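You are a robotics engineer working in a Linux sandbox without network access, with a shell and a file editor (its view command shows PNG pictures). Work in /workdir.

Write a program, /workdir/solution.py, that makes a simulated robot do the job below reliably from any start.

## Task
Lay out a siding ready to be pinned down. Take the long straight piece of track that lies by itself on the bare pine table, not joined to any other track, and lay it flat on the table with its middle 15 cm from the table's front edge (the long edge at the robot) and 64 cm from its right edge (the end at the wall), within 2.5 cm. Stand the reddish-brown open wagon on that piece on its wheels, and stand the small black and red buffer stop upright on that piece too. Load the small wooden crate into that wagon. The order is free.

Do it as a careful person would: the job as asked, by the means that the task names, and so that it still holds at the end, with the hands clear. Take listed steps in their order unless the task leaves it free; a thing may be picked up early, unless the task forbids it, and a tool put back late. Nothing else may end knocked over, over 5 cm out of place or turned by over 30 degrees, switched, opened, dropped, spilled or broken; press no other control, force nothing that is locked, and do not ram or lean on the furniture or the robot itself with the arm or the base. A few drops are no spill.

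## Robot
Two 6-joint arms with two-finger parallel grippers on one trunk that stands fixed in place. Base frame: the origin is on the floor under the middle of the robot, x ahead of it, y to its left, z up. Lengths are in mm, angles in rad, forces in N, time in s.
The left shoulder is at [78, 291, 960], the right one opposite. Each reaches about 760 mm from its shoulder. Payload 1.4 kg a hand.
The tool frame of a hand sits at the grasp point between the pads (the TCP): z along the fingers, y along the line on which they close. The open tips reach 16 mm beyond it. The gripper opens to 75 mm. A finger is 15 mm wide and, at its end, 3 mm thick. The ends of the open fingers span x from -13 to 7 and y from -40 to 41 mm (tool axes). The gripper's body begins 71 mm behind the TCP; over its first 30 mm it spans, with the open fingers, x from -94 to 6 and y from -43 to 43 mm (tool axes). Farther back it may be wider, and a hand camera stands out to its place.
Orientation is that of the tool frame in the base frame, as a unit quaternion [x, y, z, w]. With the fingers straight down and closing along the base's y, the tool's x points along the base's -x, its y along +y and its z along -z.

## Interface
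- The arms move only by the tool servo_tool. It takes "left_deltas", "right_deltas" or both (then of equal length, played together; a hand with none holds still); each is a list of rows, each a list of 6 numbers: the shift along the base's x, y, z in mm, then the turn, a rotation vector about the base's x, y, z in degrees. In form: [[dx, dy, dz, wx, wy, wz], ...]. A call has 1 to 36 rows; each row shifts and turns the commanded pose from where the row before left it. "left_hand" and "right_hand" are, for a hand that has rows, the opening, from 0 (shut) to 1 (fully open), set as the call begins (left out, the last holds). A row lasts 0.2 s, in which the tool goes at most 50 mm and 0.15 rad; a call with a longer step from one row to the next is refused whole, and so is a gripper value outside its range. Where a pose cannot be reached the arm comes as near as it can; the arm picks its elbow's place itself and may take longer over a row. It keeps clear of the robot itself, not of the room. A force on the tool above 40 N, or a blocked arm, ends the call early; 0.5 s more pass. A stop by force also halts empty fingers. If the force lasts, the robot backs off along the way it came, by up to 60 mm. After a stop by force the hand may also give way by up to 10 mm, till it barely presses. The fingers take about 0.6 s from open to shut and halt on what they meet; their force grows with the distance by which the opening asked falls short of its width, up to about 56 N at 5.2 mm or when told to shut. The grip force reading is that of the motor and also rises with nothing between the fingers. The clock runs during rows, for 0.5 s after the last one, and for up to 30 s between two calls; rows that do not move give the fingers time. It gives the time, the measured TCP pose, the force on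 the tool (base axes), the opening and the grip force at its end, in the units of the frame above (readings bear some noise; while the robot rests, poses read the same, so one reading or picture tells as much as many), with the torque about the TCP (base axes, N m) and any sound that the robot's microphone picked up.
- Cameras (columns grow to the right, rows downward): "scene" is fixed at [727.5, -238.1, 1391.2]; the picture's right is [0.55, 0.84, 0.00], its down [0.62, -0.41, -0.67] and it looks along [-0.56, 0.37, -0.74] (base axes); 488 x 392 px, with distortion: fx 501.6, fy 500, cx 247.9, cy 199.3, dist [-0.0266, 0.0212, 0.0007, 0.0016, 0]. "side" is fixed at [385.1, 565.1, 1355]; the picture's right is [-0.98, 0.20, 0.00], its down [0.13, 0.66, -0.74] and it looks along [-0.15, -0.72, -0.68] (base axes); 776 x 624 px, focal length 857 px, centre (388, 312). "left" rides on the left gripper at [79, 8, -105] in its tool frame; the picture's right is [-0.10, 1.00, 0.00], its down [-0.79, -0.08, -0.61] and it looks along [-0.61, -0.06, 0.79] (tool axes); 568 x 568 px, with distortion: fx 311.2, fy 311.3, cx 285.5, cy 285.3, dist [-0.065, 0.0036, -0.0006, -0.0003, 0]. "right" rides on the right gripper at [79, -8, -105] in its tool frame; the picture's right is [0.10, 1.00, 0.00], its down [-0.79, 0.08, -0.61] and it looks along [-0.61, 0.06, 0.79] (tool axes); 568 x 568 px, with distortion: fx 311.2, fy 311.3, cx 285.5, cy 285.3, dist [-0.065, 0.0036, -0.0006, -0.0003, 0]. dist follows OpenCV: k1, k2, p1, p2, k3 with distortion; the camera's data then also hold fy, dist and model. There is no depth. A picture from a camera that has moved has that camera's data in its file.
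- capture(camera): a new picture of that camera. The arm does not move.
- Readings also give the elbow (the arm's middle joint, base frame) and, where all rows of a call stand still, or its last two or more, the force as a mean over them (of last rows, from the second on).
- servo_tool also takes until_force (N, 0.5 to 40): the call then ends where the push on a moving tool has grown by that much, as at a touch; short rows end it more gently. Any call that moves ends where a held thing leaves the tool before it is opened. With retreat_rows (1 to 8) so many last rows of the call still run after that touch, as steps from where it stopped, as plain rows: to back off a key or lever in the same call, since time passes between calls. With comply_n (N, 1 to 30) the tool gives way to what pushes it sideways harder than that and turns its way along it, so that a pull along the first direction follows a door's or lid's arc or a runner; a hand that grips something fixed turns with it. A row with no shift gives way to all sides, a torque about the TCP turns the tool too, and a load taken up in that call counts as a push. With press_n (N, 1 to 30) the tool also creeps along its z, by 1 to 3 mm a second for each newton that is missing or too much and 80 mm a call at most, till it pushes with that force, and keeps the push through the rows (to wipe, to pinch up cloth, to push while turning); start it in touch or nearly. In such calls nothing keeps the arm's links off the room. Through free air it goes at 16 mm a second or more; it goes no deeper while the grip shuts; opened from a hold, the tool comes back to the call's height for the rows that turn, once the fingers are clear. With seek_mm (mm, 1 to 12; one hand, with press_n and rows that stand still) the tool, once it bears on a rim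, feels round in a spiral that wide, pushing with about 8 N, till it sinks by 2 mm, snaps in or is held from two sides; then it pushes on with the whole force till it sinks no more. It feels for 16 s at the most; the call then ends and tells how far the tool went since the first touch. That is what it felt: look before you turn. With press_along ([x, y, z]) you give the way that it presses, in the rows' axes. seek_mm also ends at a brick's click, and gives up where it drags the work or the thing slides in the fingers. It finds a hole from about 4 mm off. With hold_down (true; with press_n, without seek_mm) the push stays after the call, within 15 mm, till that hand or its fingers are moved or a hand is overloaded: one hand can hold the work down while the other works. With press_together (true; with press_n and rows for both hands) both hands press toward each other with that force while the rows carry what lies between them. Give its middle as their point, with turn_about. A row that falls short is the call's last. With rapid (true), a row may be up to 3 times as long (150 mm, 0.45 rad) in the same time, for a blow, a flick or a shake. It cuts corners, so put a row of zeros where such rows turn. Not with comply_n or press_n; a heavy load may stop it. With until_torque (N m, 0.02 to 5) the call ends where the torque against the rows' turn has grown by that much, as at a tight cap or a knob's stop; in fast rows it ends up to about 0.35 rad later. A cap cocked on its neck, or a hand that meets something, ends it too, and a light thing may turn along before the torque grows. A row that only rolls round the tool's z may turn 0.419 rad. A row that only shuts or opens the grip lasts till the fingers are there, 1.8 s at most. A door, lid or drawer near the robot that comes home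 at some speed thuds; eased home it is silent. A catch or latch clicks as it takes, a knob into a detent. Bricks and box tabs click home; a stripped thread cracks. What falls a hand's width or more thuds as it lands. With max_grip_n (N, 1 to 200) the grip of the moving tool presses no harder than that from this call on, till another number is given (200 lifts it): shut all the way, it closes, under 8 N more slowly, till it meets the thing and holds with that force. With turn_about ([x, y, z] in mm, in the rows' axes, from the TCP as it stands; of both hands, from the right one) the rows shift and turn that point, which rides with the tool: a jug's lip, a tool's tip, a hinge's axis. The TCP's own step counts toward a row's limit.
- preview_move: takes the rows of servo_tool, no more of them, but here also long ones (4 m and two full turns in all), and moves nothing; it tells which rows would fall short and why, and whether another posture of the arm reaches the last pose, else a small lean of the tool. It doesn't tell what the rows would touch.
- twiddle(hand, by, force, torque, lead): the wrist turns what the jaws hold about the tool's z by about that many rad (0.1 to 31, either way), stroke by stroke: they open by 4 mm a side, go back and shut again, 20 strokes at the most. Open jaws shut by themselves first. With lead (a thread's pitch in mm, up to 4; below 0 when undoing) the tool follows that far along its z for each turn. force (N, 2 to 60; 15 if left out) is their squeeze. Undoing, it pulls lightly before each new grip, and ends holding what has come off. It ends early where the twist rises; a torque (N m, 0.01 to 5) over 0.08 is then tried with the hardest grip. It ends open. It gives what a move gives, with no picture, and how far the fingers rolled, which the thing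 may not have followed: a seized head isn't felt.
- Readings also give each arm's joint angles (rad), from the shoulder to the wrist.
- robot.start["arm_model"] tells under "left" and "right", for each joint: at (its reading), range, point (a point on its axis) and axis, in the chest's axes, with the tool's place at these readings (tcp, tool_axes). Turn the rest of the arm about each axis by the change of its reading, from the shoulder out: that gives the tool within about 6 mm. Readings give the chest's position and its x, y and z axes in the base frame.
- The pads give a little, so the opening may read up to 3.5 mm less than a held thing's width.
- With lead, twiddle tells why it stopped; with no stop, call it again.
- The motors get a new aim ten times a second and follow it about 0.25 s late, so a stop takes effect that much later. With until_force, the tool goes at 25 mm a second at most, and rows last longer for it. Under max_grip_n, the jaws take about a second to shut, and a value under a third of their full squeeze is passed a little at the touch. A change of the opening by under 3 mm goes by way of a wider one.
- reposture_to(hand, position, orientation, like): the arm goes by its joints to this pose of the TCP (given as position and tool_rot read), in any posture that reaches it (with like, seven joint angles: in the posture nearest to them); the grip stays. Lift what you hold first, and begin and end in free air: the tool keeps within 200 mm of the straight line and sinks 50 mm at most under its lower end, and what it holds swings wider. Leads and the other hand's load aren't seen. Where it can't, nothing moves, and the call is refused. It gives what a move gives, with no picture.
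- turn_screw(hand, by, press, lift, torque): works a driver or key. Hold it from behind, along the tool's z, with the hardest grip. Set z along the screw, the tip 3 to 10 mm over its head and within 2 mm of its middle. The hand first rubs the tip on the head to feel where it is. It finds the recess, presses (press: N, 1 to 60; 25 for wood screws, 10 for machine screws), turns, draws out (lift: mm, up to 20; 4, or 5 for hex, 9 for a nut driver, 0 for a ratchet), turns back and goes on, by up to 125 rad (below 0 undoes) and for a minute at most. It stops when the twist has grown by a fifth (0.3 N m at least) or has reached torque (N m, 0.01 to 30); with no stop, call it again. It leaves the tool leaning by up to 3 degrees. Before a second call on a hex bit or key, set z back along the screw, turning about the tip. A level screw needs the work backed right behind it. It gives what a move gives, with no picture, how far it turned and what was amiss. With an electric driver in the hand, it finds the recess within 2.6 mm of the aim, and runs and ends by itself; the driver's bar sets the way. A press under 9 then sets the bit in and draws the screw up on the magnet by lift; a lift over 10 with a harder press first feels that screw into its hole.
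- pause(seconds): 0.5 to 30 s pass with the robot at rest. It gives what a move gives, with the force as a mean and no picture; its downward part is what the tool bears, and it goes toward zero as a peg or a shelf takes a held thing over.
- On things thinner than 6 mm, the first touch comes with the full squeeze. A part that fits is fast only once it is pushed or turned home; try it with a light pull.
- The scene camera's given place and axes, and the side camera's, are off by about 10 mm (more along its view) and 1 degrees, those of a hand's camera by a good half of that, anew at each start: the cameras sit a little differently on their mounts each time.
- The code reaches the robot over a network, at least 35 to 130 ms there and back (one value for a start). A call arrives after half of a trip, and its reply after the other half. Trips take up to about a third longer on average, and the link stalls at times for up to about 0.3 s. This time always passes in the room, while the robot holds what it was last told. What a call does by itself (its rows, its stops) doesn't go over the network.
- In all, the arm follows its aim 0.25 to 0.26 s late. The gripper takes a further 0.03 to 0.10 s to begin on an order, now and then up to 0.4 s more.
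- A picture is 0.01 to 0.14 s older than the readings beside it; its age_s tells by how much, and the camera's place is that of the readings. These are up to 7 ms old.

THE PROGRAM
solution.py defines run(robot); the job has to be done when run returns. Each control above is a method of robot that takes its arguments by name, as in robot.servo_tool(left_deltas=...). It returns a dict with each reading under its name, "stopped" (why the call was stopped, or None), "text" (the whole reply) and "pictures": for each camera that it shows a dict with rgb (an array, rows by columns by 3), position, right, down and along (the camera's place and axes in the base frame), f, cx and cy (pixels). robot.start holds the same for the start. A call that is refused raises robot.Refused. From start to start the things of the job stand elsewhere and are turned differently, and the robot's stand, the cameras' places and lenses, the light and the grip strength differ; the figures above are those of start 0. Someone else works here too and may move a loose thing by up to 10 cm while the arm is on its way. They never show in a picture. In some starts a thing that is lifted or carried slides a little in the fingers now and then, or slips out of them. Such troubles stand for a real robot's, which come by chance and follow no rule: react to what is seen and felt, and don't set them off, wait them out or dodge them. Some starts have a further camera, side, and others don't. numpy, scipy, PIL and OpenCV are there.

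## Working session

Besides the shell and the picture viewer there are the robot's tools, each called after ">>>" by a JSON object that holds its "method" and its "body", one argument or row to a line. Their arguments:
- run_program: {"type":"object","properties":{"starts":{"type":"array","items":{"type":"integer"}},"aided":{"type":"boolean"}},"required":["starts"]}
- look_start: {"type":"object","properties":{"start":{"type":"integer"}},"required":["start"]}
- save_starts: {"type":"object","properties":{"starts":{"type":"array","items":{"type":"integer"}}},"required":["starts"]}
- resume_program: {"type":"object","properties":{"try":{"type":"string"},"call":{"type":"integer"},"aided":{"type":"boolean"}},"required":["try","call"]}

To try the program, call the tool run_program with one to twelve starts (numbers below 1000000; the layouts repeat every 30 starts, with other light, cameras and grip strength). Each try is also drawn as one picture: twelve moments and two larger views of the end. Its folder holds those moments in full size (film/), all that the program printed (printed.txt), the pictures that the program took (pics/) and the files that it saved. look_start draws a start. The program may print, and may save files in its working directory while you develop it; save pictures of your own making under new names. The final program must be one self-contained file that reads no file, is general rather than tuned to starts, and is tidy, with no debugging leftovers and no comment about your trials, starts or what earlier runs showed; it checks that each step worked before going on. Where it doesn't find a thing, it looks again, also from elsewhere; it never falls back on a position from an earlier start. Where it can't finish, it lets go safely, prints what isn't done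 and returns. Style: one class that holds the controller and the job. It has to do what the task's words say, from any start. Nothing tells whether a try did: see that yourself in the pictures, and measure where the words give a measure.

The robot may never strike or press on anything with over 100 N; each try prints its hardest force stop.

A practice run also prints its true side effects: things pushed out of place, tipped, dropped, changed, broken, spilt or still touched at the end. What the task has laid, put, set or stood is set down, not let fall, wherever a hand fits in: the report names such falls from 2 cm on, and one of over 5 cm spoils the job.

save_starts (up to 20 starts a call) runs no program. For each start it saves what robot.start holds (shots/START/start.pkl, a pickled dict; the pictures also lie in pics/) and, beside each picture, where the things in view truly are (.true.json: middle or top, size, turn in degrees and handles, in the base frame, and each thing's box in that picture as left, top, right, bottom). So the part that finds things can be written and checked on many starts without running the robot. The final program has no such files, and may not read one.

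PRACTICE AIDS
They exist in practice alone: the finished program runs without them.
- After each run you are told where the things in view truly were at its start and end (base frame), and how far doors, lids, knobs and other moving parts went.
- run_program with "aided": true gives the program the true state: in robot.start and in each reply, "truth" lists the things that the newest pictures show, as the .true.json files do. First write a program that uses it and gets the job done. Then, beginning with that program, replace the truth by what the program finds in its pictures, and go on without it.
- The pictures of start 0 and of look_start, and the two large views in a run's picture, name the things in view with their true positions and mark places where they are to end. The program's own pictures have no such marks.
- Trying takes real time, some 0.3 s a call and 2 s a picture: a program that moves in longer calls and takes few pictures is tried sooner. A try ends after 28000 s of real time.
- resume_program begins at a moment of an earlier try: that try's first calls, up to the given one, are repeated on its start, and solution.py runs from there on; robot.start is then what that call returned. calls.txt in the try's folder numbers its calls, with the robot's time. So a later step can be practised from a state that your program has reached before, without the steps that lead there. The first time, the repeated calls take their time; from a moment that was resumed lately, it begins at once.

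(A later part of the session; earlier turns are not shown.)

>>> {"method": "run_program", "body": {
  "starts": [58,53,31,32,33,34,35,36],
  "aided": true
}}

```text
start 58: the program ran to its end; ended at 307 s after 184 calls; force stops 0; side effects: none; picture: runs/023_start58/film.png
truly, at the start (base frame, mm): long straight track middle [375.0, -78.0, 752.0], turned -45.0 degrees; open wagon middle [374.0, 30.0, 766.0], turned -7.0 degrees; buffer stop middle [433.0, 95.0, 759.0], turned -50.0 degrees; model crate middle [468.0, -37.0, 758.0], turned -116.0 degrees; brown wagon bed top [374.0, 30.0, 767.0], turned -7.0 degrees; curved track middle [486.0, 235.0, 762.0], turned -22.0 degrees; long straight track middle [221.0, 433.0, 762.0], turned -45.0 degrees; track tester middle [753.0, -74.0, 758.0], turned -31.0 degrees; speed knob middle [783.0, -253.0, 804.0], turned to 0.0 degrees (shut 0.0, open 270.0)
truly, at the end (base frame, mm): long straight track middle [460.0, -44.0, 752.0], turned -45.0 degrees; open wagon middle [425.0, -10.0, 771.0], turned -45.0 degrees; buffer stop middle [370.0, 47.0, 762.0], turned -45.0 degrees; model crate middle [425.0, -14.0, 782.0], turned -135.0 degrees; brown wagon bed top [425.0, -10.0, 772.0], turned -45.0 degrees; long straight track middle [221.0, 433.0, 762.0], turned -45.0 degrees; model locomotive middle [146.0, 507.0, 791.0], turned -45.0 degrees; curved track middle [486.0, 235.0, 762.0], turned -22.0 degrees; pin hammer middle [712.0, 366.0, 768.0], turned -21.0 degrees
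truly, parts that move: speed knob turns from 0 (shut) to 270 (open) degrees: 0 at the start, 0 to 0 on the way, 0 at the end; direction switch turns from -22 (shut) to 22 (open) degrees: -22 at the start, -22 to -22 on the way, -22 at the end; pliers handle turns from 11 (shut) to 0 (open) degrees: 11 at the start, 11 to 11 on the way, 11 at the end; front wheels turns from 0 (shut) to 360 (open) degrees: -0.9 at the start, -0.9 to 7.7 on the way, 7.7 at the end; rear wheels turns from 0 (shut) to 360 (open) degrees: -16 at the start, -16 to -13.9 on the way, -13.9 at the end
The siding is laid out.
calls 184 pics 58 clock 306.5 cpu 45

start 53: the program ran to its end; ended at 490 s after 324 calls; force stops 0; side effects: none; picture: runs/023_start53/film.png
truly, at the start (base frame, mm): long straight track middle [375.0, -78.0, 752.0], turned -45.0 degrees; open wagon middle [402.0, 88.0, 766.0], turned 29.0 degrees; buffer stop middle [351.0, 190.0, 759.0], turned -60.0 degrees; model crate middle [534.0, -99.0, 758.0], turned 85.0 degrees; brown wagon bed top [402.0, 88.0, 767.0], turned 29.0 degrees; curved track middle [486.0, 235.0, 762.0], turned -22.0 degrees; long straight track middle [220.0, 433.0, 762.0], turned -45.0 degrees; pin hammer middle [712.0, 367.0, 768.0], turned -21.0 degrees; model locomotive middle [146.0, 507.0, 791.0], turned -45.0 degrees
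truly, at the end (base frame, mm): long straight track middle [453.0, -42.0, 752.0], turned -45.0 degrees; open wagon middle [400.0, 12.0, 771.0], turned -45.0 degrees; buffer stop middle [557.0, -147.0, 764.0], turned -46.0 degrees; model crate middle [403.0, 13.0, 782.0], turned -45.0 degrees; brown wagon bed top [400.0, 12.0, 772.0], turned -45.0 degrees; long straight track middle [220.0, 433.0, 762.0], turned -45.0 degrees; model locomotive middle [146.0, 507.0, 791.0], turned -45.0 degrees; thin-nosed pliers middle [273.0, 624.0, 765.0], turned 17.0 degrees; pliers handle middle [272.0, 642.0, 765.0], turned to 11.0 degrees (shut 11.0, open 0.0); curved track middle [486.0, 235.0, 762.0], turned -22.0 degrees; curved track middle [21.0, 701.0, 762.0], turned -67.0 degrees
truly, parts that move: pliers handle turns from 11 (shut) to 0 (open) degrees: 11 at the start, 11 to 11 on the way, 11 at the end; speed knob turns from 0 (shut) to 270 (open) degrees: 0 at the start, 0 to 0 on the way, 0 at the end; direction switch turns from -22 (shut) to 22 (open) degrees: -22 at the start, -22 to -22 on the way, -22 at the end; rear wheels turns from 0 (shut) to 360 (open) degrees: -15.6 at the start, -41.8 to -15.6 on the way, -39.6 at the end; front wheels turns from 0 (shut) to 360 (open) degrees: 0.2 at the start, -12.4 to 0.2 on the way, -10.3 at the end
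Trouble: the wagon is not where it was
The siding is laid out.
calls 324 pics 94 clock 489.7 cpu 64

start 31: the program ran to its end; ended at 335 s after 190 calls; force stops 0; side effects: none; picture: runs/023_start31/film.png
truly, at the start (base frame, mm): long straight track middle [410.0, -42.0, 752.0], turned -45.0 degrees; open wagon middle [503.0, -18.0, 766.0], turned 80.0 degrees; buffer stop middle [391.0, 115.0, 759.0], turned 153.0 degrees; model crate middle [593.0, -50.0, 758.0], turned -41.0 degrees; brown wagon bed top [503.0, -18.0, 767.0], turned 80.0 degrees; curved track middle [521.0, 270.0, 762.0], turned -22.0 degrees; long straight track middle [256.0, 468.0, 762.0], turned -45.0 degrees; model locomotive middle [182.0, 542.0, 791.0], turned -45.0 degrees; pin hammer middle [748.0, 402.0, 768.0], turned -21.0 degrees
truly, at the end (base frame, mm): long straight track middle [492.0, -11.0, 752.0], turned -45.0 degrees; open wagon middle [497.0, -19.0, 771.0], turned 141.0 degrees; buffer stop middle [401.0, 78.0, 762.0], turned 135.0 degrees; model crate middle [496.0, -16.0, 782.0], turned -130.0 degrees; brown wagon bed top [497.0, -19.0, 772.0], turned 141.0 degrees; long straight track middle [256.0, 468.0, 762.0], turned -45.0 degrees; model locomotive middle [182.0, 542.0, 791.0], turned -45.0 degrees; thin-nosed pliers middle [309.0, 659.0, 765.0], turned 17.0 degrees; pliers handle middle [307.0, 677.0, 765.0], turned to 11.0 degrees (shut 11.0, open 0.0); curved track middle [521.0, 270.0, 762.0], turned -22.0 degrees; curved track middle [57.0, 736.0, 762.0], turned -67.0 degrees
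truly, parts that move: speed knob turns from 0 (shut) to 270 (open) degrees: 0 at the start, 0 to 0 on the way, 0 at the end; direction switch turns from -22 (shut) to 22 (open) degrees: -22 at the start, -22 to -22 on the way, -22 at the end; front wheels turns from 0 (shut) to 360 (open) degrees: 0 at the start, -29.5 to 0 on the way, -29.5 at the end; rear wheels turns from 0 (shut) to 360 (open) degrees: 0 at the start, -38.3 to 0 on the way, -38.3 at the end; pliers handle turns from 11 (shut) to 0 (open) degrees: 11 at the start, 11 to 11 on the way, 11 at the end
The siding is laid out.
calls 190 pics 58 clock 335.1 cpu 47

start 32: the program ran to its end; ended at 356 s after 209 calls; force stops 0; side effects: none; picture: runs/023_start32/film.png
truly, at the start (base frame, mm): long straight track middle [410.0, -42.0, 752.0], turned -45.0 degrees; table front strip top [124.0, 336.0, 750.0], turned -45.0 degrees; open wagon middle [598.0, -7.0, 766.0], turned 10.0 degrees; buffer stop middle [501.0, 100.0, 759.0], turned 85.0 degrees; model crate middle [548.0, -84.0, 758.0], turned -85.0 degrees; brown wagon bed top [598.0, -7.0, 767.0], turned 10.0 degrees; curved track middle [521.0, 270.0, 762.0], turned -22.0 degrees; long straight track middle [256.0, 468.0, 762.0], turned -45.0 degrees
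truly, at the end (base frame, mm): long straight track middle [490.0, -13.0, 752.0], turned -45.0 degrees; table front strip top [124.0, 336.0, 750.0], turned -45.0 degrees; open wagon middle [495.0, -18.0, 771.0], turned -45.0 degrees; buffer stop middle [401.0, 77.0, 762.0], turned 136.0 degrees; model crate middle [497.0, -22.0, 782.0], turned -47.0 degrees; brown wagon bed top [495.0, -18.0, 772.0], turned -45.0 degrees; long straight track middle [256.0, 468.0, 762.0], turned -45.0 degrees; model locomotive middle [182.0, 542.0, 791.0], turned -45.0 degrees; curved track middle [521.0, 270.0, 762.0], turned -22.0 degrees
truly, parts that move: speed knob turns from 0 (shut) to 270 (open) degrees: 0 at the start, 0 to 0 on the way, 0 at the end; direction switch turns from -22 (shut) to 22 (open) degrees: -22 at the start, -22 to -22 on the way, -22 at the end; rear wheels turns from 0 (shut) to 360 (open) degrees: 0 at the start, 0 to 19.1 on the way, 19.1 at the end; pliers handle turns from 11 (shut) to 0 (open) degrees: 11 at the start, 11 to 11 on the way, 11 at the end; front wheels turns from 0 (shut) to 360 (open) degrees: -0 at the start, -0 to 12 on the way, 12 at the end
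Trouble: the crate is not where it was
The siding is laid out.
calls 209 pics 64 clock 355.6 cpu 45

start 33: the program ran to its end; ended at 391 s after 256 calls; force stops 0; side effects: none; picture: runs/023_start33/film.png
truly, at the start (base frame, mm): long straight track middle [375.0, -78.0, 752.0], turned -45.0 degrees; open wagon middle [432.0, -5.0, 766.0], turned -31.0 degrees; buffer stop middle [331.0, 45.0, 759.0], turned 108.0 degrees; model crate middle [532.0, -74.0, 758.0], turned -135.0 degrees; brown wagon bed top [432.0, -5.0, 767.0], turned -31.0 degrees; curved track middle [486.0, 235.0, 762.0], turned -22.0 degrees; long straight track middle [221.0, 433.0, 762.0], turned -45.0 degrees; pin hammer middle [712.0, 366.0, 768.0], turned -21.0 degrees
truly, at the end (base frame, mm): long straight track middle [454.0, -44.0, 752.0], turned -45.0 degrees; open wagon middle [421.0, -12.0, 771.0], turned -45.0 degrees; buffer stop middle [365.0, 44.0, 763.0], turned 132.0 degrees; model crate middle [425.0, -14.0, 782.0], turned 138.0 degrees; brown wagon bed top [421.0, -12.0, 772.0], turned -45.0 degrees; long straight track middle [221.0, 433.0, 762.0], turned -45.0 degrees; curved track middle [486.0, 235.0, 762.0], turned -22.0 degrees
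truly, parts that move: speed knob turns from 0 (shut) to 270 (open) degrees: 0 at the start, 0 to 0 on the way, 0 at the end; direction switch turns from -22 (shut) to 22 (open) degrees: -22 at the start, -22 to -22 on the way, -22 at the end; front wheels turns from 0 (shut) to 360 (open) degrees: 10.3 at the start, 10.3 to 10.3 on the way, 10.3 at the end; rear wheels turns from 0 (shut) to 360 (open) degrees: 13.5 at the start, 13.5 to 13.5 on the way, 13.5 at the end
The siding is laid out.
calls 256 pics 78 clock 391.1 cpu 57

start 34: the program ran to its end; ended at 331 s after 184 calls; force stops 0; side effects: none; picture: runs/023_start34/film.png
truly, at the start (base frame, mm): long straight track middle [339.0, -42.0, 752.0], turned -45.0 degrees; open wagon middle [339.0, 48.0, 766.0], turned -59.0 degrees; buffer stop middle [264.0, 105.0, 759.0], turned -11.0 degrees; model crate middle [431.0, 19.0, 758.0], turned -89.0 degrees; brown wagon bed top [339.0, 48.0, 767.0], turned -59.0 degrees; curved track middle [450.0, 270.0, 762.0], turned -22.0 degrees; long straight track middle [185.0, 468.0, 762.0], turned -45.0 degrees; pin hammer middle [677.0, 402.0, 768.0], turned -21.0 degrees
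truly, at the end (base frame, mm): long straight track middle [419.0, -7.0, 752.0], turned -45.0 degrees; open wagon middle [385.0, 27.0, 771.0], turned -45.0 degrees; buffer stop middle [196.0, 142.0, 759.0], turned -6.0 degrees; model crate middle [475.0, 38.0, 758.0], turned -135.0 degrees; brown wagon bed top [385.0, 27.0, 772.0], turned -45.0 degrees; long straight track middle [185.0, 468.0, 762.0], turned -45.0 degrees; model locomotive middle [111.0, 542.0, 791.0], turned -45.0 degrees; thin-nosed pliers middle [238.0, 659.0, 765.0], turned 17.0 degrees; pliers handle middle [237.0, 677.0, 765.0], turned to 11.0 degrees (shut 11.0, open 0.0); curved track middle [450.0, 270.0, 762.0], turned -22.0 degrees
truly, parts that move: pliers handle turns from 11 (shut) to 0 (open) degrees: 11 at the start, 11 to 11 on the way, 11 at the end; speed knob turns from 0 (shut) to 270 (open) degrees: 0 at the start, 0 to 0 on the way, 0 at the end; direction switch turns from -22 (shut) to 22 (open) degrees: -22 at the start, -22 to -22 on the way, -22 at the end; front wheels turns from 0 (shut) to 360 (open) degrees: -8.8 at the start, -8.8 to -8.8 on the way, -8.8 at the end; rear wheels turns from 0 (shut) to 360 (open) degrees: -9.8 at the start, -9.8 to -9.8 on the way, -9.8 at the end
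Trouble: there is no way to take the buffer stop
Trouble: there is no way to take the buffer stop
Trouble: there is no way to take the buffer stop
Trouble: there is no way to take the buffer stop
Trouble: there is no way to take the buffer stop
Trouble: there is no way to take the buffer stop
Trouble: there is no way to take the buffer stop
Trouble: there is no way to take the buffer stop
Trouble: there is no way to take the buffer stop
Not done: the buffer stop is not in its place, the crate is not in its place
calls 184 pics 53 clock 331.1 cpu 46

start 35: the program ran to its end; ended at 693 s after 295 calls; force stops 0; side effects: none; picture: runs/023_start35/film.png
truly, at the start (base frame, mm): long straight track middle [339.0, -42.0, 752.0], turned -45.0 degrees; open wagon middle [410.0, 51.0, 766.0], turned -77.0 degrees; buffer stop middle [235.0, 192.0, 759.0], turned -163.0 degrees; model crate middle [495.0, -76.0, 758.0], turned -135.0 degrees; brown wagon bed top [410.0, 51.0, 767.0], turned -77.0 degrees; curved track middle [450.0, 270.0, 762.0], turned -22.0 degrees; long straight track middle [185.0, 468.0, 762.0], turned -45.0 degrees
truly, at the end (base frame, mm): long straight track middle [419.0, -9.0, 752.0], turned -45.0 degrees; open wagon middle [423.0, -13.0, 771.0], turned -45.0 degrees; buffer stop middle [144.0, 220.0, 759.0], turned -155.0 degrees; model crate middle [533.0, -24.0, 758.0], turned -135.0 degrees; brown wagon bed top [423.0, -13.0, 772.0], turned -45.0 degrees; long straight track middle [185.0, 468.0, 762.0], turned -45.0 degrees; model locomotive middle [111.0, 542.0, 791.0], turned -45.0 degrees; thin-nosed pliers middle [238.0, 659.0, 765.0], turned 17.0 degrees; pliers handle middle [237.0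, 677.0, 765.0], turned to 11.0 degrees (shut 11.0, open 0.0); curved track middle [450.0, 270.0, 762.0], turned -22.0 degrees; pin hammer middle [677.0, 402.0, 768.0], turned -21.0 degrees; curved track middle [-14.0, 736.0, 762.0], turned -67.0 degrees
truly, parts that move: pliers handle turns from 11 (shut) to 0 (open) degrees: 11 at the start, 11 to 11 on the way, 11 at the end; speed knob turns from 0 (shut) to 270 (open) degrees: 0 at the start, 0 to 0 on the way, 0 at the end; direction switch turns from -22 (shut) to 22 (open) degrees: -22 at the start, -22 to -22 on the way, -22 at the end; front wheels turns from 0 (shut) to 360 (open) degrees: 4.4 at the start, 4.4 to 4.4 on the way, 4.4 at the end; rear wheels turns from 0 (shut) to 360 (open) degrees: 3.8 at the start, 3.8 to 3.8 on the way, 3.8 at the end
Trouble: the buffer stop has moved
Trouble: the buffer stop is not where it was
Trouble: not seen anywhere: buffer stop
Trouble: not seen anywhere: buffer stop
Trouble: not seen anywhere: buffer stop
Trouble: not seen anywhere: buffer stop
Trouble: not seen anywhere: buffer stop
Trouble: not seen anywhere: buffer stop
Trouble: not seen anywhere: buffer stop
Not done: the wagon is not in its place, the buffer stop is not in its place, the crate is not in its place
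calls 295 pics 101 clock 692.7 cpu 63

start 36: the program ran to its end; ended at 322 s after 213 calls; force stops 0; side effects: none; picture: runs/023_start36/film.png
truly, at the start (base frame, mm): long straight track middle [339.0, 28.0, 752.0], turned -45.0 degrees; open wagon middle [393.0, 119.0, 766.0], turned -18.0 degrees; buffer stop middle [266.0, 194.0, 759.0], turned -67.0 degrees; model crate middle [442.0, -6.0, 758.0], turned 51.0 degrees; brown wagon bed top [393.0, 119.0, 767.0], turned -18.0 degrees; curved track middle [450.0, 341.0, 762.0], turned -22.0 degrees; pin hammer middle [677.0, 473.0, 768.0], turned -21.0 degrees; long straight track middle [185.0, 539.0, 762.0], turned -45.0 degrees; power track middle [778.0, 330.0, 764.0], turned 23.0 degrees; track feed plug middle [792.0, 298.0, 777.0], turned 23.0 degrees; track tester middle [718.0, 32.0, 758.0], turned -31.0 degrees
truly, at the end (base frame, mm): long straight track middle [417.0, 62.0, 752.0], turned -45.0 degrees; open wagon middle [422.0, 58.0, 771.0], turned -45.0 degrees; buffer stop middle [497.0, -17.0, 762.0], turned -45.0 degrees; model crate middle [422.0, 54.0, 782.0], turned 39.0 degrees; brown wagon bed top [422.0, 58.0, 772.0], turned -45.0 degrees; long straight track middle [185.0, 539.0, 762.0], turned -45.0 degrees; model locomotive middle [111.0, 613.0, 791.0], turned -45.0 degrees; curved track middle [450.0, 341.0, 762.0], turned -22.0 degrees; thin-nosed pliers middle [238.0, 730.0, 765.0], turned 17.0 degrees; pliers handle middle [236.0, 748.0, 765.0], turned to 11.0 degrees (shut 11.0, open 0.0); pin hammer middle [677.0, 473.0, 768.0], turned -21.0 degrees
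truly, parts that move: pliers handle turns from 11 (shut) to 0 (open) degrees: 11 at the start, 11 to 11 on the way, 11 at the end; speed knob turns from 0 (shut) to 270 (open) degrees: 0 at the start, 0 to 0 on the way, 0 at the end; direction switch turns from -22 (shut) to 22 (open) degrees: -22 at the start, -22 to -22 on the way, -22 at the end; front wheels turns from 0 (shut) to 360 (open) degrees: 16.5 at the start, 16.5 to 16.5 on the way, 16.5 at the end; rear wheels turns from 0 (shut) to 360 (open) degrees: -30.1 at the start, -30.1 to -30.1 on the way, -30.1 at the end
The siding is laid out.
calls 213 pics 68 clock 321.5 cpu 53
```

```bash
cd /workdir/runs; for r in 023_start34 023_start35; do echo == $r; grep -E 'chart|TRANSFER|DONE|TROUB|grasp' $r/log.txt | cut -c1-230 | head -40; done
```

```text
== 023_start34
 10    22s chart True table -44.2 136.1 seam/board/end/right 164.3 274.8 458.2 945.7 ['tr', 'wa', 'bu', 'cr'] off -1.1 0.7 0.2 0.6 -0.9 -1.2 | 0.8 -0.3 1.6 0.5 -0.5 -2.3
 23    51s chart True table -44.7 138.1 seam/board/end/right 164.2 275.1 457.8 946.1 ['tr', 'wa', 'bu', 'cr'] off -0.9 1.2 0.4 0.8 -1.1 -1.7 | 0.1 -0.4 1.6 0.5 -0.8 -2.7
 23    51s TRANSFER wagon aside
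 25    72s grasp wagon left cost 1.4 hold 0.0 0.0 12.0 0.0 0.0 180.0 gap 53.0 to None 216.1 220.0 0.0 0.0 0.0 180.0
 44    96s DONE wagon placed False rel -55.3 151.2 0.0 0.0 0.0 -179.7 goal 306.1 150.0 T wagon rel -53.7 149.9 16.0 yaw 0 tilt 0
 44    96s TRANSFER crate aside
 46   101s grasp crate left cost 1.6 hold 0.0 0.0 10.3 0.0 0.0 -90.0 gap 38.0 to None 306.1 220.0 0.0 0.0 0.0 0.0
 65   130s DONE crate placed False rel 34.2 150.7 0.0 0.0 0.0 -1.0 goal 306.1 150.0 T crate rel 39.6 152.7 8.0 yaw -90 tilt 0
 65   130s TRANSFER buffer stop aside
 67   138s TROUBLE there is no way to take the buffer stop
 77   166s TRANSFER track 
 80   178s grasp track right cost 0.0 hold 0.0 0.0 0.0 0.0 0.0 0.0 gap 50.0 to None 306.1 150.0 0.0 0.0 0.0 -0.0
104   208s DONE track placed True rel 0.0 0.0 0.0 0.0 0.0 0.0 goal 306.1 150.0 T trk(301 291) track rel 0.0 0.0 2.0 yaw 0 tilt 0
104   208s TRANSFER wagon 
107   221s grasp wagon left cost 0.9 hold 0.0 0.0 12.0 0.0 0.0 180.0 gap 53.0 to track -50.0 0.0 5.2 0.0 0.0 180.0
133   250s DONE wagon placed False rel -49.8 2.8 5.2 0.0 0.0 -179.8 goal 306.1 150.0 T wagon rel -46.0 2.1 21.0 yaw 0 tilt 1
133   250s TRANSFER wagon 
135   252s grasp wagon left cost 0.8 hold 0.0 0.0 12.0 0.0 0.0 180.0 gap 53.0 to track -50.0 0.0 5.2 0.0 0.0 180.0
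159   279s DONE wagon placed True rel -26.0 0.3 5.2 0.0 0.0 -179.5 goal 306.1 150.0 T wagon rel -48.1 0.0 21.0 yaw 0 tilt 0
167   305s TRANSFER buffer stop 
167   305s TROUBLE there is no way to take the buffer stop
169   308s TRANSFER buffer stop 
169   308s TROUBLE there is no way to take the buffer stop
171   311s TRANSFER buffer stop 
171   311s TROUBLE there is no way to take the buffer stop
173   313s TRANSFER buffer stop 
173   313s TROUBLE there is no way to take the buffer stop
175   316s TRANSFER buffer stop 
175   316s TROUBLE there is no way to take the buffer stop
177   318s TRANSFER buffer stop 
177   318s TROUBLE there is no way to take the buffer stop
179   321s TRANSFER buffer stop 
179   321s TROUBLE there is no way to take the buffer stop
181   324s TRANSFER buffer stop 
181   324s TROUBLE there is no way to take the buffer stop
== 023_start35
 10    24s chart True table -45.4 148.7 seam/board/end/right 164.1 275.0 449.9 939.6 ['tr', 'wa', 'bu', 'cr'] off -1.8 2.0 1.4 -1.8 -1.2 -0.6 | 1.2 -1.4 0.1 -3.9 1.2 1.2
 23    52s chart True table -45.1 147.0 seam/board/end/right 164.2 275.4 453.6 942.8 ['tr', 'wa', 'bu', 'cr'] off -1.9 1.3 1.7 -1.7 -1.4 -0.3 | 2.4 -1.8 -0.2 -4.1 0.9 1.6
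 23    52s TRANSFER wagon aside
 25    73s grasp wagon left cost 0.9 hold 0.0 0.0 12.0 0.0 0.0 180.0 gap 53.0 to None 242.8 220.2 0.0 0.0 0.0 180.0
 44    97s DONE wagon placed False rel -25.4 152.0 0.0 0.0 0.0 -179.9 goal 302.8 150.0 T wagon rel -23.3 150.6 16.0 yaw 0 tilt 0
 44    97s TRANSFER crate aside
 47   108s grasp crate right cost 4.0 hold 0.0 0.0 12.7 24.0 -0.0 90.0 gap 38.0 to None 392.8 220.2 0.0 0.0 0.0 0.0
 67   134s DONE crate placed False rel 123.7 151.5 0.0 0.0 0.0 0.9 goal 302.8 150.0 T crate rel 124.5 149.9 8.0 yaw -90 tilt 0
 74   156s TRANSFER track 
 77   168s grasp track right cost 0.0 hold 0.0 0.0 0.0 0.0 0.0 0.0 gap 50.0 to None 302.8 150.0 0.0 0.0 0.0 -0.0
 98   195s DONE track placed True rel -0.0 0.0 0.0 0.0 0.0 0.0 goal 302.8 150.0 T trk(303 290) track rel -0.0 0.0 2.0 yaw 0 tilt 0
 98   195s TRANSFER wagon 
101   207s grasp wagon left cost 1.0 hold 0.0 0.0 12.8 0.0 8.0 180.0 gap 53.0 to track 0.0 0.0 5.2 0.0 0.0 180.0
128   236s DONE wagon placed True rel 4.5 -0.3 5.2 0.0 0.0 -180.0 goal 302.8 150.0 T wagon rel 5.7 0.0 21.0 yaw 0 tilt 0
128   236s TRANSFER buffer stop 
130   241s grasp buffer stop left cost 3.6 hold -12.4 0.0 9.5 0.0 -10.0 180.0 gap 50.0 to track -130.0 0.0 5.2 0.0 0.0 180.0
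134   247s TROUBLE the buffer stop has moved
136   251s TRANSFER buffer stop 
138   252s TROUBLE the buffer stop is not where it was
```

```bash
cd /workdir/runs; for r in 023_start53 023_start31 023_start33 023_start32 023_start36 023_start58; do echo == $r; grep -E 'DONE|TROUB' $r/log.txt | cut -c1-230 | head -40; done
```

```text
== 023_start53
 48   104s DONE wagon placed False rel -85.7 150.3 0.0 0.0 0.0 -0.2 goal 352.8 150.0 T wagon rel -85.6 149.2 16.0 yaw 0 tilt 0
 85   152s DONE crate placed False rel 120.0 150.7 0.0 0.0 0.0 2.0 goal 352.8 150.0 T crate rel 120.2 151.3 8.0 yaw -90 tilt 0
 88   165s TROUBLE the wagon is not where it was
125   221s DONE track placed True rel 0.0 0.0 0.0 0.0 0.0 -0.0 goal 352.8 150.0 T trk(351 292) track rel -0.0 0.0 2.0 yaw 0 tilt 0
151   261s DONE wagon placed True rel -79.4 0.2 5.2 0.0 0.0 0.1 goal 352.8 150.0 T wagon rel -76.4 0.0 21.0 yaw 0 tilt 0
177   305s DONE buffer stop placed False rel -47.5 66.1 0.0 0.0 0.0 0.1 goal 352.8 150.0 T stop rel -31.8 65.8 9.0 yaw 0 tilt 0
212   350s DONE buffer stop placed False rel 106.8 2.7 5.2 0.0 0.0 5.6 goal 352.8 150.0 T stop rel 130.8 0.7 13.0 yaw 1 tilt 4
248   395s DONE buffer stop placed False rel 131.7 -1.6 5.2 0.0 0.0 1.5 goal 352.8 150.0 T stop rel 152.0 -2.1 13.0 yaw -1 tilt 4
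283   430s DONE buffer stop placed True rel 130.2 -0.1 5.2 0.0 0.0 -1.7 goal 352.8 150.0 T stop rel 147.8 -0.7 14.0 yaw -1 tilt 0
321   481s DONE crate placed True rel -94.1 -0.1 22.2 0.0 0.0 0.3 goal 352.8 150.0 T crate rel -74.2 3.5 32.0 yaw 0 tilt 0
== 023_start31
 48    99s DONE buffer stop placed False rel -204.2 152.9 0.0 0.0 0.0 -179.7 goal 351.2 150.0 T stop rel -203.6 151.3 9.0 yaw 0 tilt 0
 74   137s DONE wagon placed False rel 43.5 152.1 0.0 0.0 0.0 -179.7 goal 351.2 150.0 T wagon rel 39.6 149.9 16.0 yaw 0 tilt 0
111   214s DONE track placed True rel 0.0 -0.0 0.0 0.0 0.0 0.0 goal 351.2 150.0 T trk(356 340) track rel 0.0 0.0 2.0 yaw 0 tilt 0
135   243s DONE wagon placed True rel 8.9 0.2 5.2 0.0 0.0 -179.8 goal 351.2 150.0 T wagon rel 7.8 0.7 21.0 yaw 0 tilt 0
160   275s DONE buffer stop placed True rel -128.3 -0.3 5.2 0.0 0.0 179.8 goal 351.2 150.0 T stop rel -127.3 -1.4 12.0 yaw 0 tilt 0
186   319s DONE crate placed True rel 10.9 -1.5 22.2 0.0 0.0 -173.5 goal 351.2 150.0 T crate rel 6.4 -0.7 32.0 yaw -85 tilt 0
== 023_start33
 44    96s DONE buffer stop placed False rel -117.5 152.4 0.0 0.0 0.0 178.4 goal 353.9 150.0 T stop rel -116.0 151.3 9.0 yaw -2 tilt 0
 70   131s DONE wagon placed False rel -23.6 151.4 0.0 0.0 0.0 0.1 goal 353.9 150.0 T wagon rel -24.7 150.6 16.0 yaw 0 tilt 0
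 96   166s DONE crate placed False rel 93.4 152.6 0.0 0.0 0.0 -1.2 goal 353.9 150.0 T crate rel 91.9 151.3 8.0 yaw -90 tilt 0
126   210s DONE track placed True rel 0.0 0.0 0.0 0.0 0.0 0.0 goal 353.9 150.0 T trk(352 290) track rel -0.0 0.0 2.0 yaw 0 tilt 0
154   249s DONE wagon placed True rel -46.8 -1.4 5.2 0.0 0.0 0.1 goal 353.9 150.0 T wagon rel -46.0 -0.7 21.0 yaw 0 tilt 0
181   281s DONE buffer stop placed False rel -127.9 -2.1 5.2 0.0 0.0 178.0 goal 353.9 150.0 T stop rel -125.2 -2.1 13.0 yaw 0 tilt 5
205   308s DONE buffer stop placed False rel -129.0 1.2 5.2 0.0 0.0 -174.6 goal 353.9 150.0 T stop rel -126.6 2.1 13.0 yaw 3 tilt 5
226   334s DONE buffer stop placed True rel -127.8 -1.1 5.2 0.0 0.0 175.0 goal 353.9 150.0 T stop rel -125.2 -0.7 13.0 yaw -3 tilt 4
253   382s DONE crate placed True rel -44.9 -1.0 22.2 0.0 0.0 0.5 goal 353.9 150.0 T crate rel -41.7 0.7 32.0 yaw 3 tilt 0
== 023_start32
 44   106s DONE crate placed False rel 33.2 152.7 0.0 0.0 0.0 91.5 goal 360.8 150.0 T crate rel 34.6 150.6 8.0 yaw -1 tilt 0
 78   173s DONE track placed True rel -0.0 0.0 0.0 0.0 0.0 0.0 goal 360.8 150.0 T trk(356 339) track rel 0.0 0.0 2.0 yaw 0 tilt 0
111   217s DONE wagon placed False rel 28.8 3.2 5.2 0.0 0.0 -2.9 goal 360.8 150.0 T wagon rel 29.7 2.8 21.0 yaw -3 tilt 0
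138   259s DONE wagon placed True rel 5.2 0.3 5.2 0.0 0.0 -0.2 goal 360.8 150.0 T wagon rel 7.1 0.0 21.0 yaw 0 tilt 0
162   292s DONE buffer stop placed True rel -129.8 0.1 5.2 0.0 0.0 -178.6 goal 360.8 150.0 T stop rel -126.6 0.7 12.0 yaw 1 tilt 0
164   296s TROUBLE the crate is not where it was
206   347s DONE crate placed True rel 6.4 0.3 22.2 0.0 0.0 -0.6 goal 360.8 150.0 T crate rel 11.3 -1.4 32.0 yaw -2 tilt 0
== 023_start36
 43    96s DONE wagon placed False rel -28.4 152.9 0.0 0.0 0.0 -0.8 goal 255.1 150.0 T wagon rel -26.2 152.0 16.0 yaw 0 tilt 0
 64   126s DONE buffer stop placed False rel -177.2 151.2 0.0 0.0 0.0 -1.3 goal 255.1 150.0 T stop rel -176.1 150.6 9.0 yaw -1 tilt 0
 86   160s DONE crate placed False rel 62.9 150.6 0.0 0.0 0.0 0.7 goal 255.1 150.0 T crate rel 60.8 149.9 8.0 yaw -90 tilt 0
114   200s DONE track placed True rel -0.0 0.0 0.0 0.0 0.0 0.0 goal 255.1 150.0 T trk(251 339) track rel -0.0 0.0 2.0 yaw 0 tilt 0
140   229s DONE wagon placed True rel 5.3 -0.4 5.2 0.0 0.0 0.5 goal 255.1 150.0 T wagon rel 6.4 0.7 21.0 yaw 0 tilt 0
186   282s DONE buffer stop placed True rel 109.3 0.1 5.2 0.0 0.0 0.0 goal 255.1 150.0 T stop rel 112.4 0.7 12.0 yaw 0 tilt 0
210   313s DONE crate placed True rel 5.4 -0.0 22.2 0.0 0.0 0.4 goal 255.1 150.0 T crate rel 9.2 -2.1 32.0 yaw 84 tilt 0
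== 023_start58
 46   100s DONE wagon placed False rel -174.9 152.3 0.0 0.0 0.0 -0.2 goal 357.6 150.0 T wagon rel -172.5 151.3 16.0 yaw 0 tilt 0
 76   141s DONE crate placed False rel 5.6 151.8 0.0 0.0 0.0 2.0 goal 357.6 150.0 T crate rel 3.5 150.6 8.0 yaw -90 tilt 0
104   193s DONE track placed True rel 0.0 0.0 0.0 0.0 0.0 0.0 goal 357.6 150.0 T trk(356 294) track rel 0.0 0.0 2.0 yaw 0 tilt 0
125   230s DONE wagon placed True rel -48.0 -0.8 5.2 0.0 0.0 0.6 goal 357.6 150.0 T wagon rel -48.8 -0.7 21.0 yaw 0 tilt 0
151   261s DONE buffer stop placed True rel -129.0 -0.2 5.2 0.0 0.0 -0.9 goal 357.6 150.0 T stop rel -128.0 0.7 12.0 yaw 0 tilt 0
181   298s DONE crate placed True rel -46.3 -0.9 22.2 0.0 0.0 0.4 goal 357.6 150.0 T crate rel -46.0 -3.5 32.0 yaw -90 tilt 0
```

```bash
cd /workdir/runs; sed -n '/^133.*TRANSFER/,/^169/p' 023_start34/log.txt | cut -c1-250; echo; sed -n '/^151.*DONE/,/^212.*DONE/p' 023_start53/log.txt | cut -c1-250
```

```text
133   250s TRANSFER wagon 
135   252s   look l tip 258.1 150.5 59.2  tr(306.0 150.2 0.2) wa(256.4 152.8 180.4) cr(311.4 223.4 10.0) f75b109b11t149w110c10 T trk(301 291) 
135   252s grasp wagon left cost 0.8 hold 0.0 0.0 12.0 0.0 0.0 180.0 gap 53.0 to track -50.0 0.0 5.2 0.0 0.0 180.0
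140   259s     settle x4 0.2 -0.7 0.4 -0.1 0.2 0.0
141   259s   look l tip 256.1 153.3 38.9  tr(306.0 150.1 0.1) wa(257.5 152.9 180.0) cr(312.8 223.1 7.6) f65b97t142w103c16 T trk(301 291) 
143   262s     settle x2 2.3 0.1 0.7 0.1 -0.7 -0.2
144   262s   look l tip 255.1 153.8 17.1  tr(306.0 150.5 0.2) wa(256.4 153.3 180.2) f51b68t132w86 T trk(301 291) 
146   266s   held gap 32.5 -0.7 -0.0 -11.9 0.0 -0.2 -180.0
148   268s     settle x2 -1.5 0.5 -1.9 0.4 0.3 -0.1
149   268s   look l tip 258.6 154.2 31.3  tr(306.0 150.4 0.1) cr(311.7 222.4 -0.4) HELD(-1.0 -0.1 2.0 0.4 0.6 -0.3) at(256.9 154.0 21.4 0.0 0.5 179.5) f69b101t125c34 T wagon rel -45.3 2.8 35.0 yaw 0 tilt 2
151   270s   look l tip 258.0 152.9 28.6  tr(306.0 150.0 -0.0) cr(312.8 222.2 -1.9) HELD(-1.0 -0.1 1.9 0.4 0.8 -0.3) at(256.4 152.8 18.6 0.2 -0.2 -179.7) f69b94t125c30 T wagon rel -46.0 2.1 32.0 yaw 1 tilt 2
153   272s     settle x2 -0.0 -0.3 -0.0 -0.1 0.2 0.0
154   272s   look l tip 257.6 150.7 21.9  tr(306.0 149.8 -0.0) cr(312.6 222.2 -1.5) HELD(-1.2 -0.1 2.1 0.3 1.1 -0.4) at(255.8 150.6 12.1 0.0 -0.0 -180.0) f66b77t125c33 T wagon rel -46.7 0.0 26.0 yaw 1 tilt 2
155   274s   release at 254.9 149.7 7.5 -0.1 0.3 -180.0 F [1.9, -0.1, 3.5]
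159   279s   look l tip 254.1 149.2 48.1  tr(280.4 150.0 0.1) wa(254.3 150.3 -179.4) f70b93t147w101 T trk(301 291) 
159   279s DONE wagon placed True rel -26.0 0.3 5.2 0.0 0.0 -179.5 goal 306.1 150.0 T wagon rel -48.1 0.0 21.0 yaw 0 tilt 0
159   279s look_over ['track', 'wagon', 'buffer stop', 'crate']
161   282s   look l tip 177.8 128.2 165.0  tr(304.2 150.4 0.1) wa(254.8 149.9 -179.5) f120p38b98b28t124w64 T trk(301 291) 
164   294s   look r tip 344.8 129.1 163.7  tr(304.1 150.5 0.0) wa(257.0 149.9 -179.4) cr(311.5 222.7 -0.1) f93p42b92b52t111w58c29 T trk(301 291) 
167   305s   look l tip 34.7 131.5 160.8  tr(304.1 150.3 0.0) wa(255.5 150.3 -179.7) bu(38.8 98.9 39.0) cr(312.1 221.4 11.4) p81b98t60w45b46c10 T trk(301 291) 
167   305s TRANSFER buffer stop 
167   305s TROUBLE there is no way to take the buffer stop
169   308s TRANSFER buffer stop 

151   261s DONE wagon placed True rel -79.4 0.2 5.2 0.0 0.0 0.1 goal 352.8 150.0 T wagon rel -76.4 0.0 21.0 yaw 0 tilt 0
151   261s TRANSFER buffer stop 
153   267s   look l tip 90.9 241.7 55.2  tr(353.8 151.9 0.1) wa(279.6 150.8 -0.4) bu(116.7 241.4 344.1) cr(442.7 221.3 -10.4) f86p88b85b34r14t19w38b66c4 T trk(352 291) 
153   267s grasp buffer stop left cost 6.9 hold -12.4 0.0 11.7 0.0 -32.0 0.0 gap 44.0 to track 85.0 0.0 5.2 0.0 0.0 0.0
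156   273s     settle x2 -1.7 -0.1 0.9 0.0 0.3 -0.2
157   273s   look l tip 106.4 246.1 23.3  wa(311.4 139.8 -3.5) bu(116.1 241.6 344.1) f68p34b100b39w19b54 T trk(352 291) 
158   275s     settle x1 0.1 0.5 0.1 -0.1 -0.1 0.2
159   275s   look l tip 104.0 244.3 11.4  wa(316.0 139.5 -7.3) bu(115.0 241.9 344.5) f59p23b102b36w15b50 T trk(352 291) 
161   278s   held gap 29.1 4.2 0.0 -15.0 0.0 31.8 0.0
162   280s     settle x1 -0.6 -0.4 -1.3 -0.3 0.2 -0.0
163   280s   look l tip 104.3 245.1 53.4  wa(299.8 153.4 -18.9) HELD(4.7 -0.1 -1.2 0.1 -8.1 -0.1) at(119.7 240.6 44.4 -1.9 -8.1 -15.9) f77p85b114b46w9 T stop rel -236.9 89.8 52.0 yaw -17 tilt 1
165   288s   look l tip 426.3 154.1 55.8  cr(442.2 220.8 -3.1) HELD(3.9 -0.1 0.1 0.1 -7.7 -0.0) at(440.0 154.1 45.9 0.3 -1.5 0.3) f77p35b70b36r18c38 T stop rel 87.0 3.5 52.0 yaw 0 tilt 6
166   290s     settle x1 -0.3 1.9 1.2 -0.1 1.1 0.1
167   290s   look l tip 427.2 152.1 27.1  cr(442.7 220.8 4.4) HELD(-1.5 0.2 0.3 -0.2 2.3 -0.0) at(435.8 152.4 14.9 0.1 8.8 0.2) f66p40b51b31r17c39 T stop rel 87.7 1.4 23.0 yaw -1 tilt 7
169   295s   look l tip 309.8 218.2 22.4  cr(440.5 220.7 -1.8) HELD(4.7 -0.1 -1.0 0.3 -8.0 -0.1) at(326.0 217.9 14.0 -0.3 -9.7 -0.2) f39p50b111b61c7 T stop rel -31.1 65.1 23.0 yaw -1 tilt 4
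171   298s     settle x2 0.9 -0.0 0.5 -0.2 -0.2 -0.3
172   298s   look l tip 307.4 221.9 17.6  cr(442.7 221.4 -1.3) HELD(2.1 -0.0 -0.6 0.1 -1.0 -0.1) at(319.5 221.9 5.9 0.0 6.9 0.4) f34p64b108b51c18 T stop rel -33.9 69.3 16.0 yaw 0 tilt 6
173   300s   release at 322.4 220.2 -1.1 0.3 0.4 0.2 F [3.1, -2.4, 1.4]
177   305s   look l tip 309.1 217.0 54.7  tr(369.7 151.7 -0.3) wa(277.7 152.1 -0.1) bu(322.5 218.2 -0.3) cr(441.1 220.9 0.0) f50b92b47r10t80w138b66c14 T trk(351 292) 
177   305s DONE buffer stop placed False rel -47.5 66.1 0.0 0.0 0.0 0.1 goal 352.8 150.0 T stop rel -31.8 65.8 9.0 yaw 0 tilt 0
177   305s TRANSFER buffer stop 
179   308s   look l tip 310.4 216.2 57.0  tr(369.7 151.5 -0.2) wa(277.4 151.4 0.2) bu(322.3 217.9 -0.4) cr(442.8 220.7 -0.3) f56b90b58r23t65w137b78c10 T trk(351 292) 
179   308s grasp buffer stop left cost 5.9 hold -12.4 0.0 12.3 0.0 -39.0 0.0 gap 50.0 to track 110.0 0.0 5.2 0.0 0.0 0.0
183   315s     settle x3 -0.4 1.0 0.1 0.0 0.1 0.4
184   315s   look l tip 310.0 218.7 24.3  wa(277.9 150.9 0.3) bu(321.9 217.6 -1.9) cr(440.5 219.9 -1.3) f54b106b46r16w128b53c11t25 T trk(351 292) 
185   316s     settle x1 0.3 -0.4 -0.8 -0.0 0.1 -0.0
186   316s   look l tip 309.0 216.9 13.2  wa(277.6 151.5 0.7) bu(320.7 218.4 -0.5) cr(440.7 221.0 -0.8) b107b45r18w119b43c14t22 T trk(351 292) 
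188   320s   held gap 29.1 2.3 0.0 -16.9 0.0 38.8 0.0
189   322s     settle x1 1.7 1.3 3.1 0.0 -0.3 0.0
190   322s   look l tip 306.4 216.2 38.2  wa(277.3 151.0 0.5) HELD(4.4 -0.1 -0.5 -0.2 -12.7 0.2) at(322.5 215.6 28.8 -0.8 -12.5 -1.7) f66b104b67r11w131t49 T stop rel -33.2 64.3 35.0 yaw -1 tilt 1
192   327s   look l tip 466.4 153.9 49.1  tr(369.7 149.8 -0.1) cr(441.0 220.3 1.4) HELD(4.5 0.0 -0.1 -0.2 -14.0 0.1) at(481.7 154.0 39.0 1.1 -9.9 -0.5) f72b42b26r17t158c48 T stop rel 128.7 4.2 44.0 yaw 1 tilt 4
196   333s     settle x4 2.5 0.3 2.6 -0.6 9.3 -0.0
197   333s   look l tip 464.9 149.5 20.6  tr(369.7 150.1 -0.1) cr(441.4 220.9 2.0) HELD(0.1 0.0 -0.7 -0.1 -0.4 0.0) at(476.8 149.7 7.3 0.7 4.3 0.1) f64p12b28b20r18t126c46 T stop rel 128.7 0.0 16.0 yaw 1 tilt 5
201   338s     settle x4 -0.6 -0.1 -5.2 0.1 0.0 0.1
202   338s   look l tip 467.2 147.3 28.4  tr(369.7 149.8 -0.2) cr(441.4 220.6 1.6) HELD(0.2 0.0 -0.7 -0.2 -0.7 0.1) at(480.0 147.2 16.1 -0.4 -0.1 -0.2) f69b26b19r18t130c51 T stop rel 131.5 -2.8 24.0 yaw 1 tilt 1
206   343s     settle x4 0.3 -1.1 0.7 -0.0 -0.0 0.0
207   343s   look l tip 466.7 150.1 22.6  tr(369.7 149.6 -0.1) cr(441.7 220.7 2.4) HELD(0.1 0.0 -0.6 -0.2 -0.6 0.1) at(479.4 150.1 10.2 0.0 0.1 -0.2) f67b27b20r17t125c48 T stop rel 130.1 0.0 18.0 yaw 1 tilt 1
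208   345s   release at 479.8 149.0 4.6 -0.0 -0.3 -0.1 F [-2.8, 2.1, 0.4]
212   350s   look l tip 464.8 150.6 51.5  tr(369.7 149.8 -0.1) bu(476.4 152.2 5.5) cr(441.8 220.6 3.1) f66p20b38b25r29t115b65c41 T trk(349 291) 
212   350s DONE buffer stop placed False rel 106.8 2.7 5.2 0.0 0.0 5.6 goal 352.8 150.0 T stop rel 130.8 0.7 13.0 yaw 1 tilt 4
```

```bash
cd /workdir/runs; sed -n '/^160.*DONE/,$p' 023_start31/log.txt | cut -c1-250; cat ../dev/rl.py; cat ../dev/crop.py
```

```text
160   275s DONE buffer stop placed True rel -128.3 -0.3 5.2 0.0 0.0 179.8 goal 351.2 150.0 T stop rel -127.3 -1.4 12.0 yaw 0 tilt 0
160   275s TRANSFER crate 
163   285s   look r tip 460.8 188.9 58.4  tr(352.1 150.2 0.1) wa(359.3 151.0 -179.6) cr(452.0 195.3 4.6) p38b111b26t198w95c45 T trk(356 340) 
163   285s grasp crate right cost 15.5 hold 0.0 0.0 13.5 32.0 -0.0 90.0 gap 38.0 to wagon 0.0 0.0 17.0 0.0 0.0 90.0
165   290s     settle x1 -0.2 -0.3 -1.5 0.3 0.1 0.2
166   290s   look r tip 451.4 195.8 23.7  tr(352.1 150.5 0.1) wa(357.7 152.1 -179.9) cr(450.9 195.5 5.5) p13b94t242w94c41 T trk(356 340) 
168   293s     settle x2 0.6 1.0 0.9 0.1 0.0 0.1
169   293s   look r tip 450.1 194.6 11.9  tr(352.1 149.9 0.1) wa(357.9 152.1 -179.9) cr(450.9 195.5 4.3) b75t251w92c30 T trk(356 340) 
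171   297s   held gap 17.3 -4.8 -0.0 -10.1 0.0 31.9 -90.0
173   300s     settle x2 -0.4 -1.3 -2.1 -0.2 0.1 -0.3
174   300s   look r tip 450.7 195.0 60.5  tr(352.1 149.9 0.2) wa(359.9 150.5 -179.4) HELD(0.0 0.0 0.0 0.0 0.0 0.0) at(450.6 196.3 49.5 0.0 -0.2 6.0) p27b100b23t208w106 T crate rel 98.3 43.1 57.0 yaw 7 tilt 0
176   307s   look r tip 353.9 152.4 63.5  tr(352.1 148.9 0.1) wa(359.2 149.3 -179.2) HELD(0.0 0.0 0.0 0.0 0.0 0.0) at(355.2 152.3 52.4 -0.5 -0.2 -90.3) f87p11b69b52t56w67 T crate rel 2.1 2.1 59.0 yaw -90 tilt 1
180   312s     settle x4 1.0 1.3 2.2 0.5 -0.1 0.1
181   312s   look r tip 356.5 149.0 50.1  tr(352.1 149.3 0.1) wa(360.5 149.7 -179.4) HELD(0.0 0.0 0.0 0.0 0.0 0.0) at(357.7 149.0 39.0 -0.4 0.1 -89.1) f80p16b64b51t72w56 T crate rel 3.5 -0.7 46.0 yaw -89 tilt 1
182   314s   release at 361.3 154.3 27.3 0.7 -0.4 -89.1 F [4.1, 5.6, 1.8]
186   319s   look r tip 359.2 150.6 64.6  tr(352.1 149.5 0.2) wa(362.2 147.6 -173.5) cr(363.0 148.0 -173.4) f68p13b69b52r27t65w72 T trk(356 340) 
186   319s DONE crate placed True rel 10.9 -1.5 22.2 0.0 0.0 -173.5 goal 351.2 150.0 T crate rel 6.4 -0.7 32.0 yaw -85 tilt 0
186   319s look_over ['track', 'wagon', 'buffer stop', 'crate']
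189   330s   look l tip 220.0 130.0 159.9  tr(352.1 149.4 0.2) wa(361.2 147.6 -173.9) bu(224.0 148.5 -180.5) cr(362.2 148.5 -173.5) f108p38b95b19t95w50b48 T trk(356 340) 
# restore the state before a recorded look
import sys,pickle,glob,types,time
from sol import *
import sol
exec(open('/workdir/dev/dbg.py').read().split('class _Rec')[0])
np.set_printoptions(suppress=True,linewidth=200,precision=2)
_C={}
def load(run):
    if run not in _C:
        _C.clear(); D='/workdir/runs/'+run; st,calls=pickle.load(open(D+'/calls.pkl','rb'))
        fs=[f for f in sorted(glob.glob(D+'/pics/*.png')) if '/000_' not in f]
        _C[run]=st,calls,dict(zip([i+1 for i,c in enumerate(calls) if c[0]=='capture'],fs)),pickle.load(open(D+'/states.pkl','rb'))
    return _C[run]
def restore(run,no):
    st,calls,fs,ST=load(run); d,name=pickle.loads(ST[no]); S=Siding(Record(start=st)); memo={}
    old=list(d['arms'])+list(d['things'])+list(d['marks']); new=list(S.arms)+list(S.things)+list(S.marks)
    m={id(a):b for a,b in zip(old,new)}
    for a,b in zip(old,new):
        for k,v in a.__dict__.items():
            if k not in ('parts','lines','grips','size','force','limits'): setattr(b,k,m.get(id(v),v))
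    S.table[:]=d['table']; S.goal=d['goal']
    p=dict(calls[no-1][2]['pictures'][name],rgb=cv2.imread(fs[no])[...,::-1].copy())
    S.robot.capture=lambda camera:{'pictures':{camera:p}}; S.rgb=p['rgb']; S.truth=calls[no-1][2].get('truth')
    return S,getattr(S,name)
def show(ims,cols=3,sc=1):
    ims=[cv2.resize(i if i.ndim==3 else cv2.cvtColor(np.uint8(np.clip(i,0,1)*255),cv2.COLOR_GRAY2RGB),None,fx=sc,fy=sc) for i in ims]
    while len(ims)%cols: ims.append(ims[0]*0)
    cv2.imwrite('/workdir/m.png',np.vstack([np.hstack(ims[i:i+cols]) for i in range(0,len(ims),cols)])[...,::-1])
import sys,cv2,numpy as np
# crop.py RUN x0 y0 x1 y1 scale cols nos...
run=sys.argv[1]; x0,y0,x1,y1=map(int,sys.argv[2:6]); sc=float(sys.argv[6]); cols=int(sys.argv[7]); ims=[]
for n in sys.argv[8:]:
    im=cv2.imread('/workdir/runs/%s/ov_%03d.jpg'%(run,int(n)))[y0:y1,x0:x1]
    im=cv2.resize(im,None,fx=sc,fy=sc,interpolation=cv2.INTER_CUBIC); im=(255*(im/255.)**0.75).astype(np.uint8)
    cv2.putText(im,n,(4,16),0,0.55,(255,255,255),2); ims.append(im)
while len(ims)%cols: ims.append(ims[0]*0)
cv2.imwrite('/workdir/m.png',np.vstack([np.hstack(ims[i:i+cols]) for i in range(0,len(ims),cols)]))
```

```bash
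cd /workdir/dev; cat lc.py; python3 lc.py ../runs/023_start31 174 185
```

```text
import pickle,sys,numpy as np
np.set_printoptions(precision=1,suppress=True,linewidth=220)
st,calls=pickle.load(open(sys.argv[1]+'/calls.pkl','rb'))
a,b=int(sys.argv[2]),int(sys.argv[3])
for i,(n,kw,rep) in enumerate(calls):
    if not a<=i+1<=b: continue
    if n=='capture': print(i+1,'capture',kw['camera']); continue
    s='left' if 'left_deltas' in kw else 'right'
    r=np.array(kw[s+'_deltas'])
    print(i+1,s[0],len(r),'sum',r.sum(0),'->',np.array(rep[s+'_position']),'q',np.degrees(rep[s+'_joint angles']).round(0),'F',np.array(rep[s+'_wrist_force']),'gap',rep[s+'_finger_gap'],{k:v for k,v in kw.items() if 'deltas' not in k} or '',' '.join(rep.get('notes',[]))[:150])
174 capture right
175 r 29 sum [-99.1  48.5  -4.3 -10.7   2.  -96.1] -> [490.    2.9 830.6] q [ 41.  63.   0.  44.  68. 123.  85.] F [ 9.   9.3 -0.9] gap 17.3  
176 capture right
177 r 4 sum [  1.9  -4.6 -12.6   0.9  -0.1   1.4] -> [490.1  -0.1 816.1] q [ 41.  61.   0.  51.  61. 123.  83.] F [ 5.   4.7 -0.3] gap 17.3  
178 r 2 sum [-1.3 -3.6  2.1 -0.4  0.6  0.1] -> [487.8  -4.2 818.3] q [ 41.  60.   0.  52.  62. 123.  82.] F [-1.5 -1.1 -1.3] gap 17.3  
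179 r 2 sum [ 3.6  1.8 -5.6  0.1 -0.4 -0.6] -> [494.1   0.4 826.4] q [ 41.  60.   0.  51.  62. 123.  83.] F [-3.8 -3.1  0.3] gap 17.3  
180 r 3 sum [ -5.9  -4.5 -10.7  -1.3   1.3  -0. ] -> [488.9  -2.5 816.2] q [ 41.  61.   0.  51.  62. 123.  83.] F [-3.8 -3.1  0.9] gap 17.3  
181 capture right
182 r 5 sum [ 4.1 -0.9 -8.   0.5 -0.7 -0.1] -> [494.8  -1.5 804.4] q [ 40.  62.   0.  52.  59. 123.  83.] F [4.1 5.6 1.8] gap 17.3  
183 r 2 sum [0. 0. 0. 0. 0. 0.] -> [494.6  -0.8 803.8] q [ 41.  62.   0.  52.  59. 123.  83.] F [ 2.4  2.2 -0.3] gap 24.2 {'right_hand': 0.32} 
184 r 4 sum [ 2.5  2.2 33.7  0.7 -0.8 -0. ] -> [491.4  -4.7 825.7] q [ 40.  61.   0.  49.  64. 123.  83.] F [-0.8 -1.2 -1.9] gap 24.2  
185 r 2 sum [0. 0. 0. 0. 0. 0.] -> [492.2  -3.8 831.2] q [ 40.  60.   0.  49.  65. 123.  83.] F [-1.2 -1.6 -0.6] gap 75.0 {'right_hand': 1.0} 
```

```bash
cd /workdir/dev; python3 crop.py 023_start53 0 0 568 568 0.85 3 157 159 163 165 167 177
```

```text
(no output)
```

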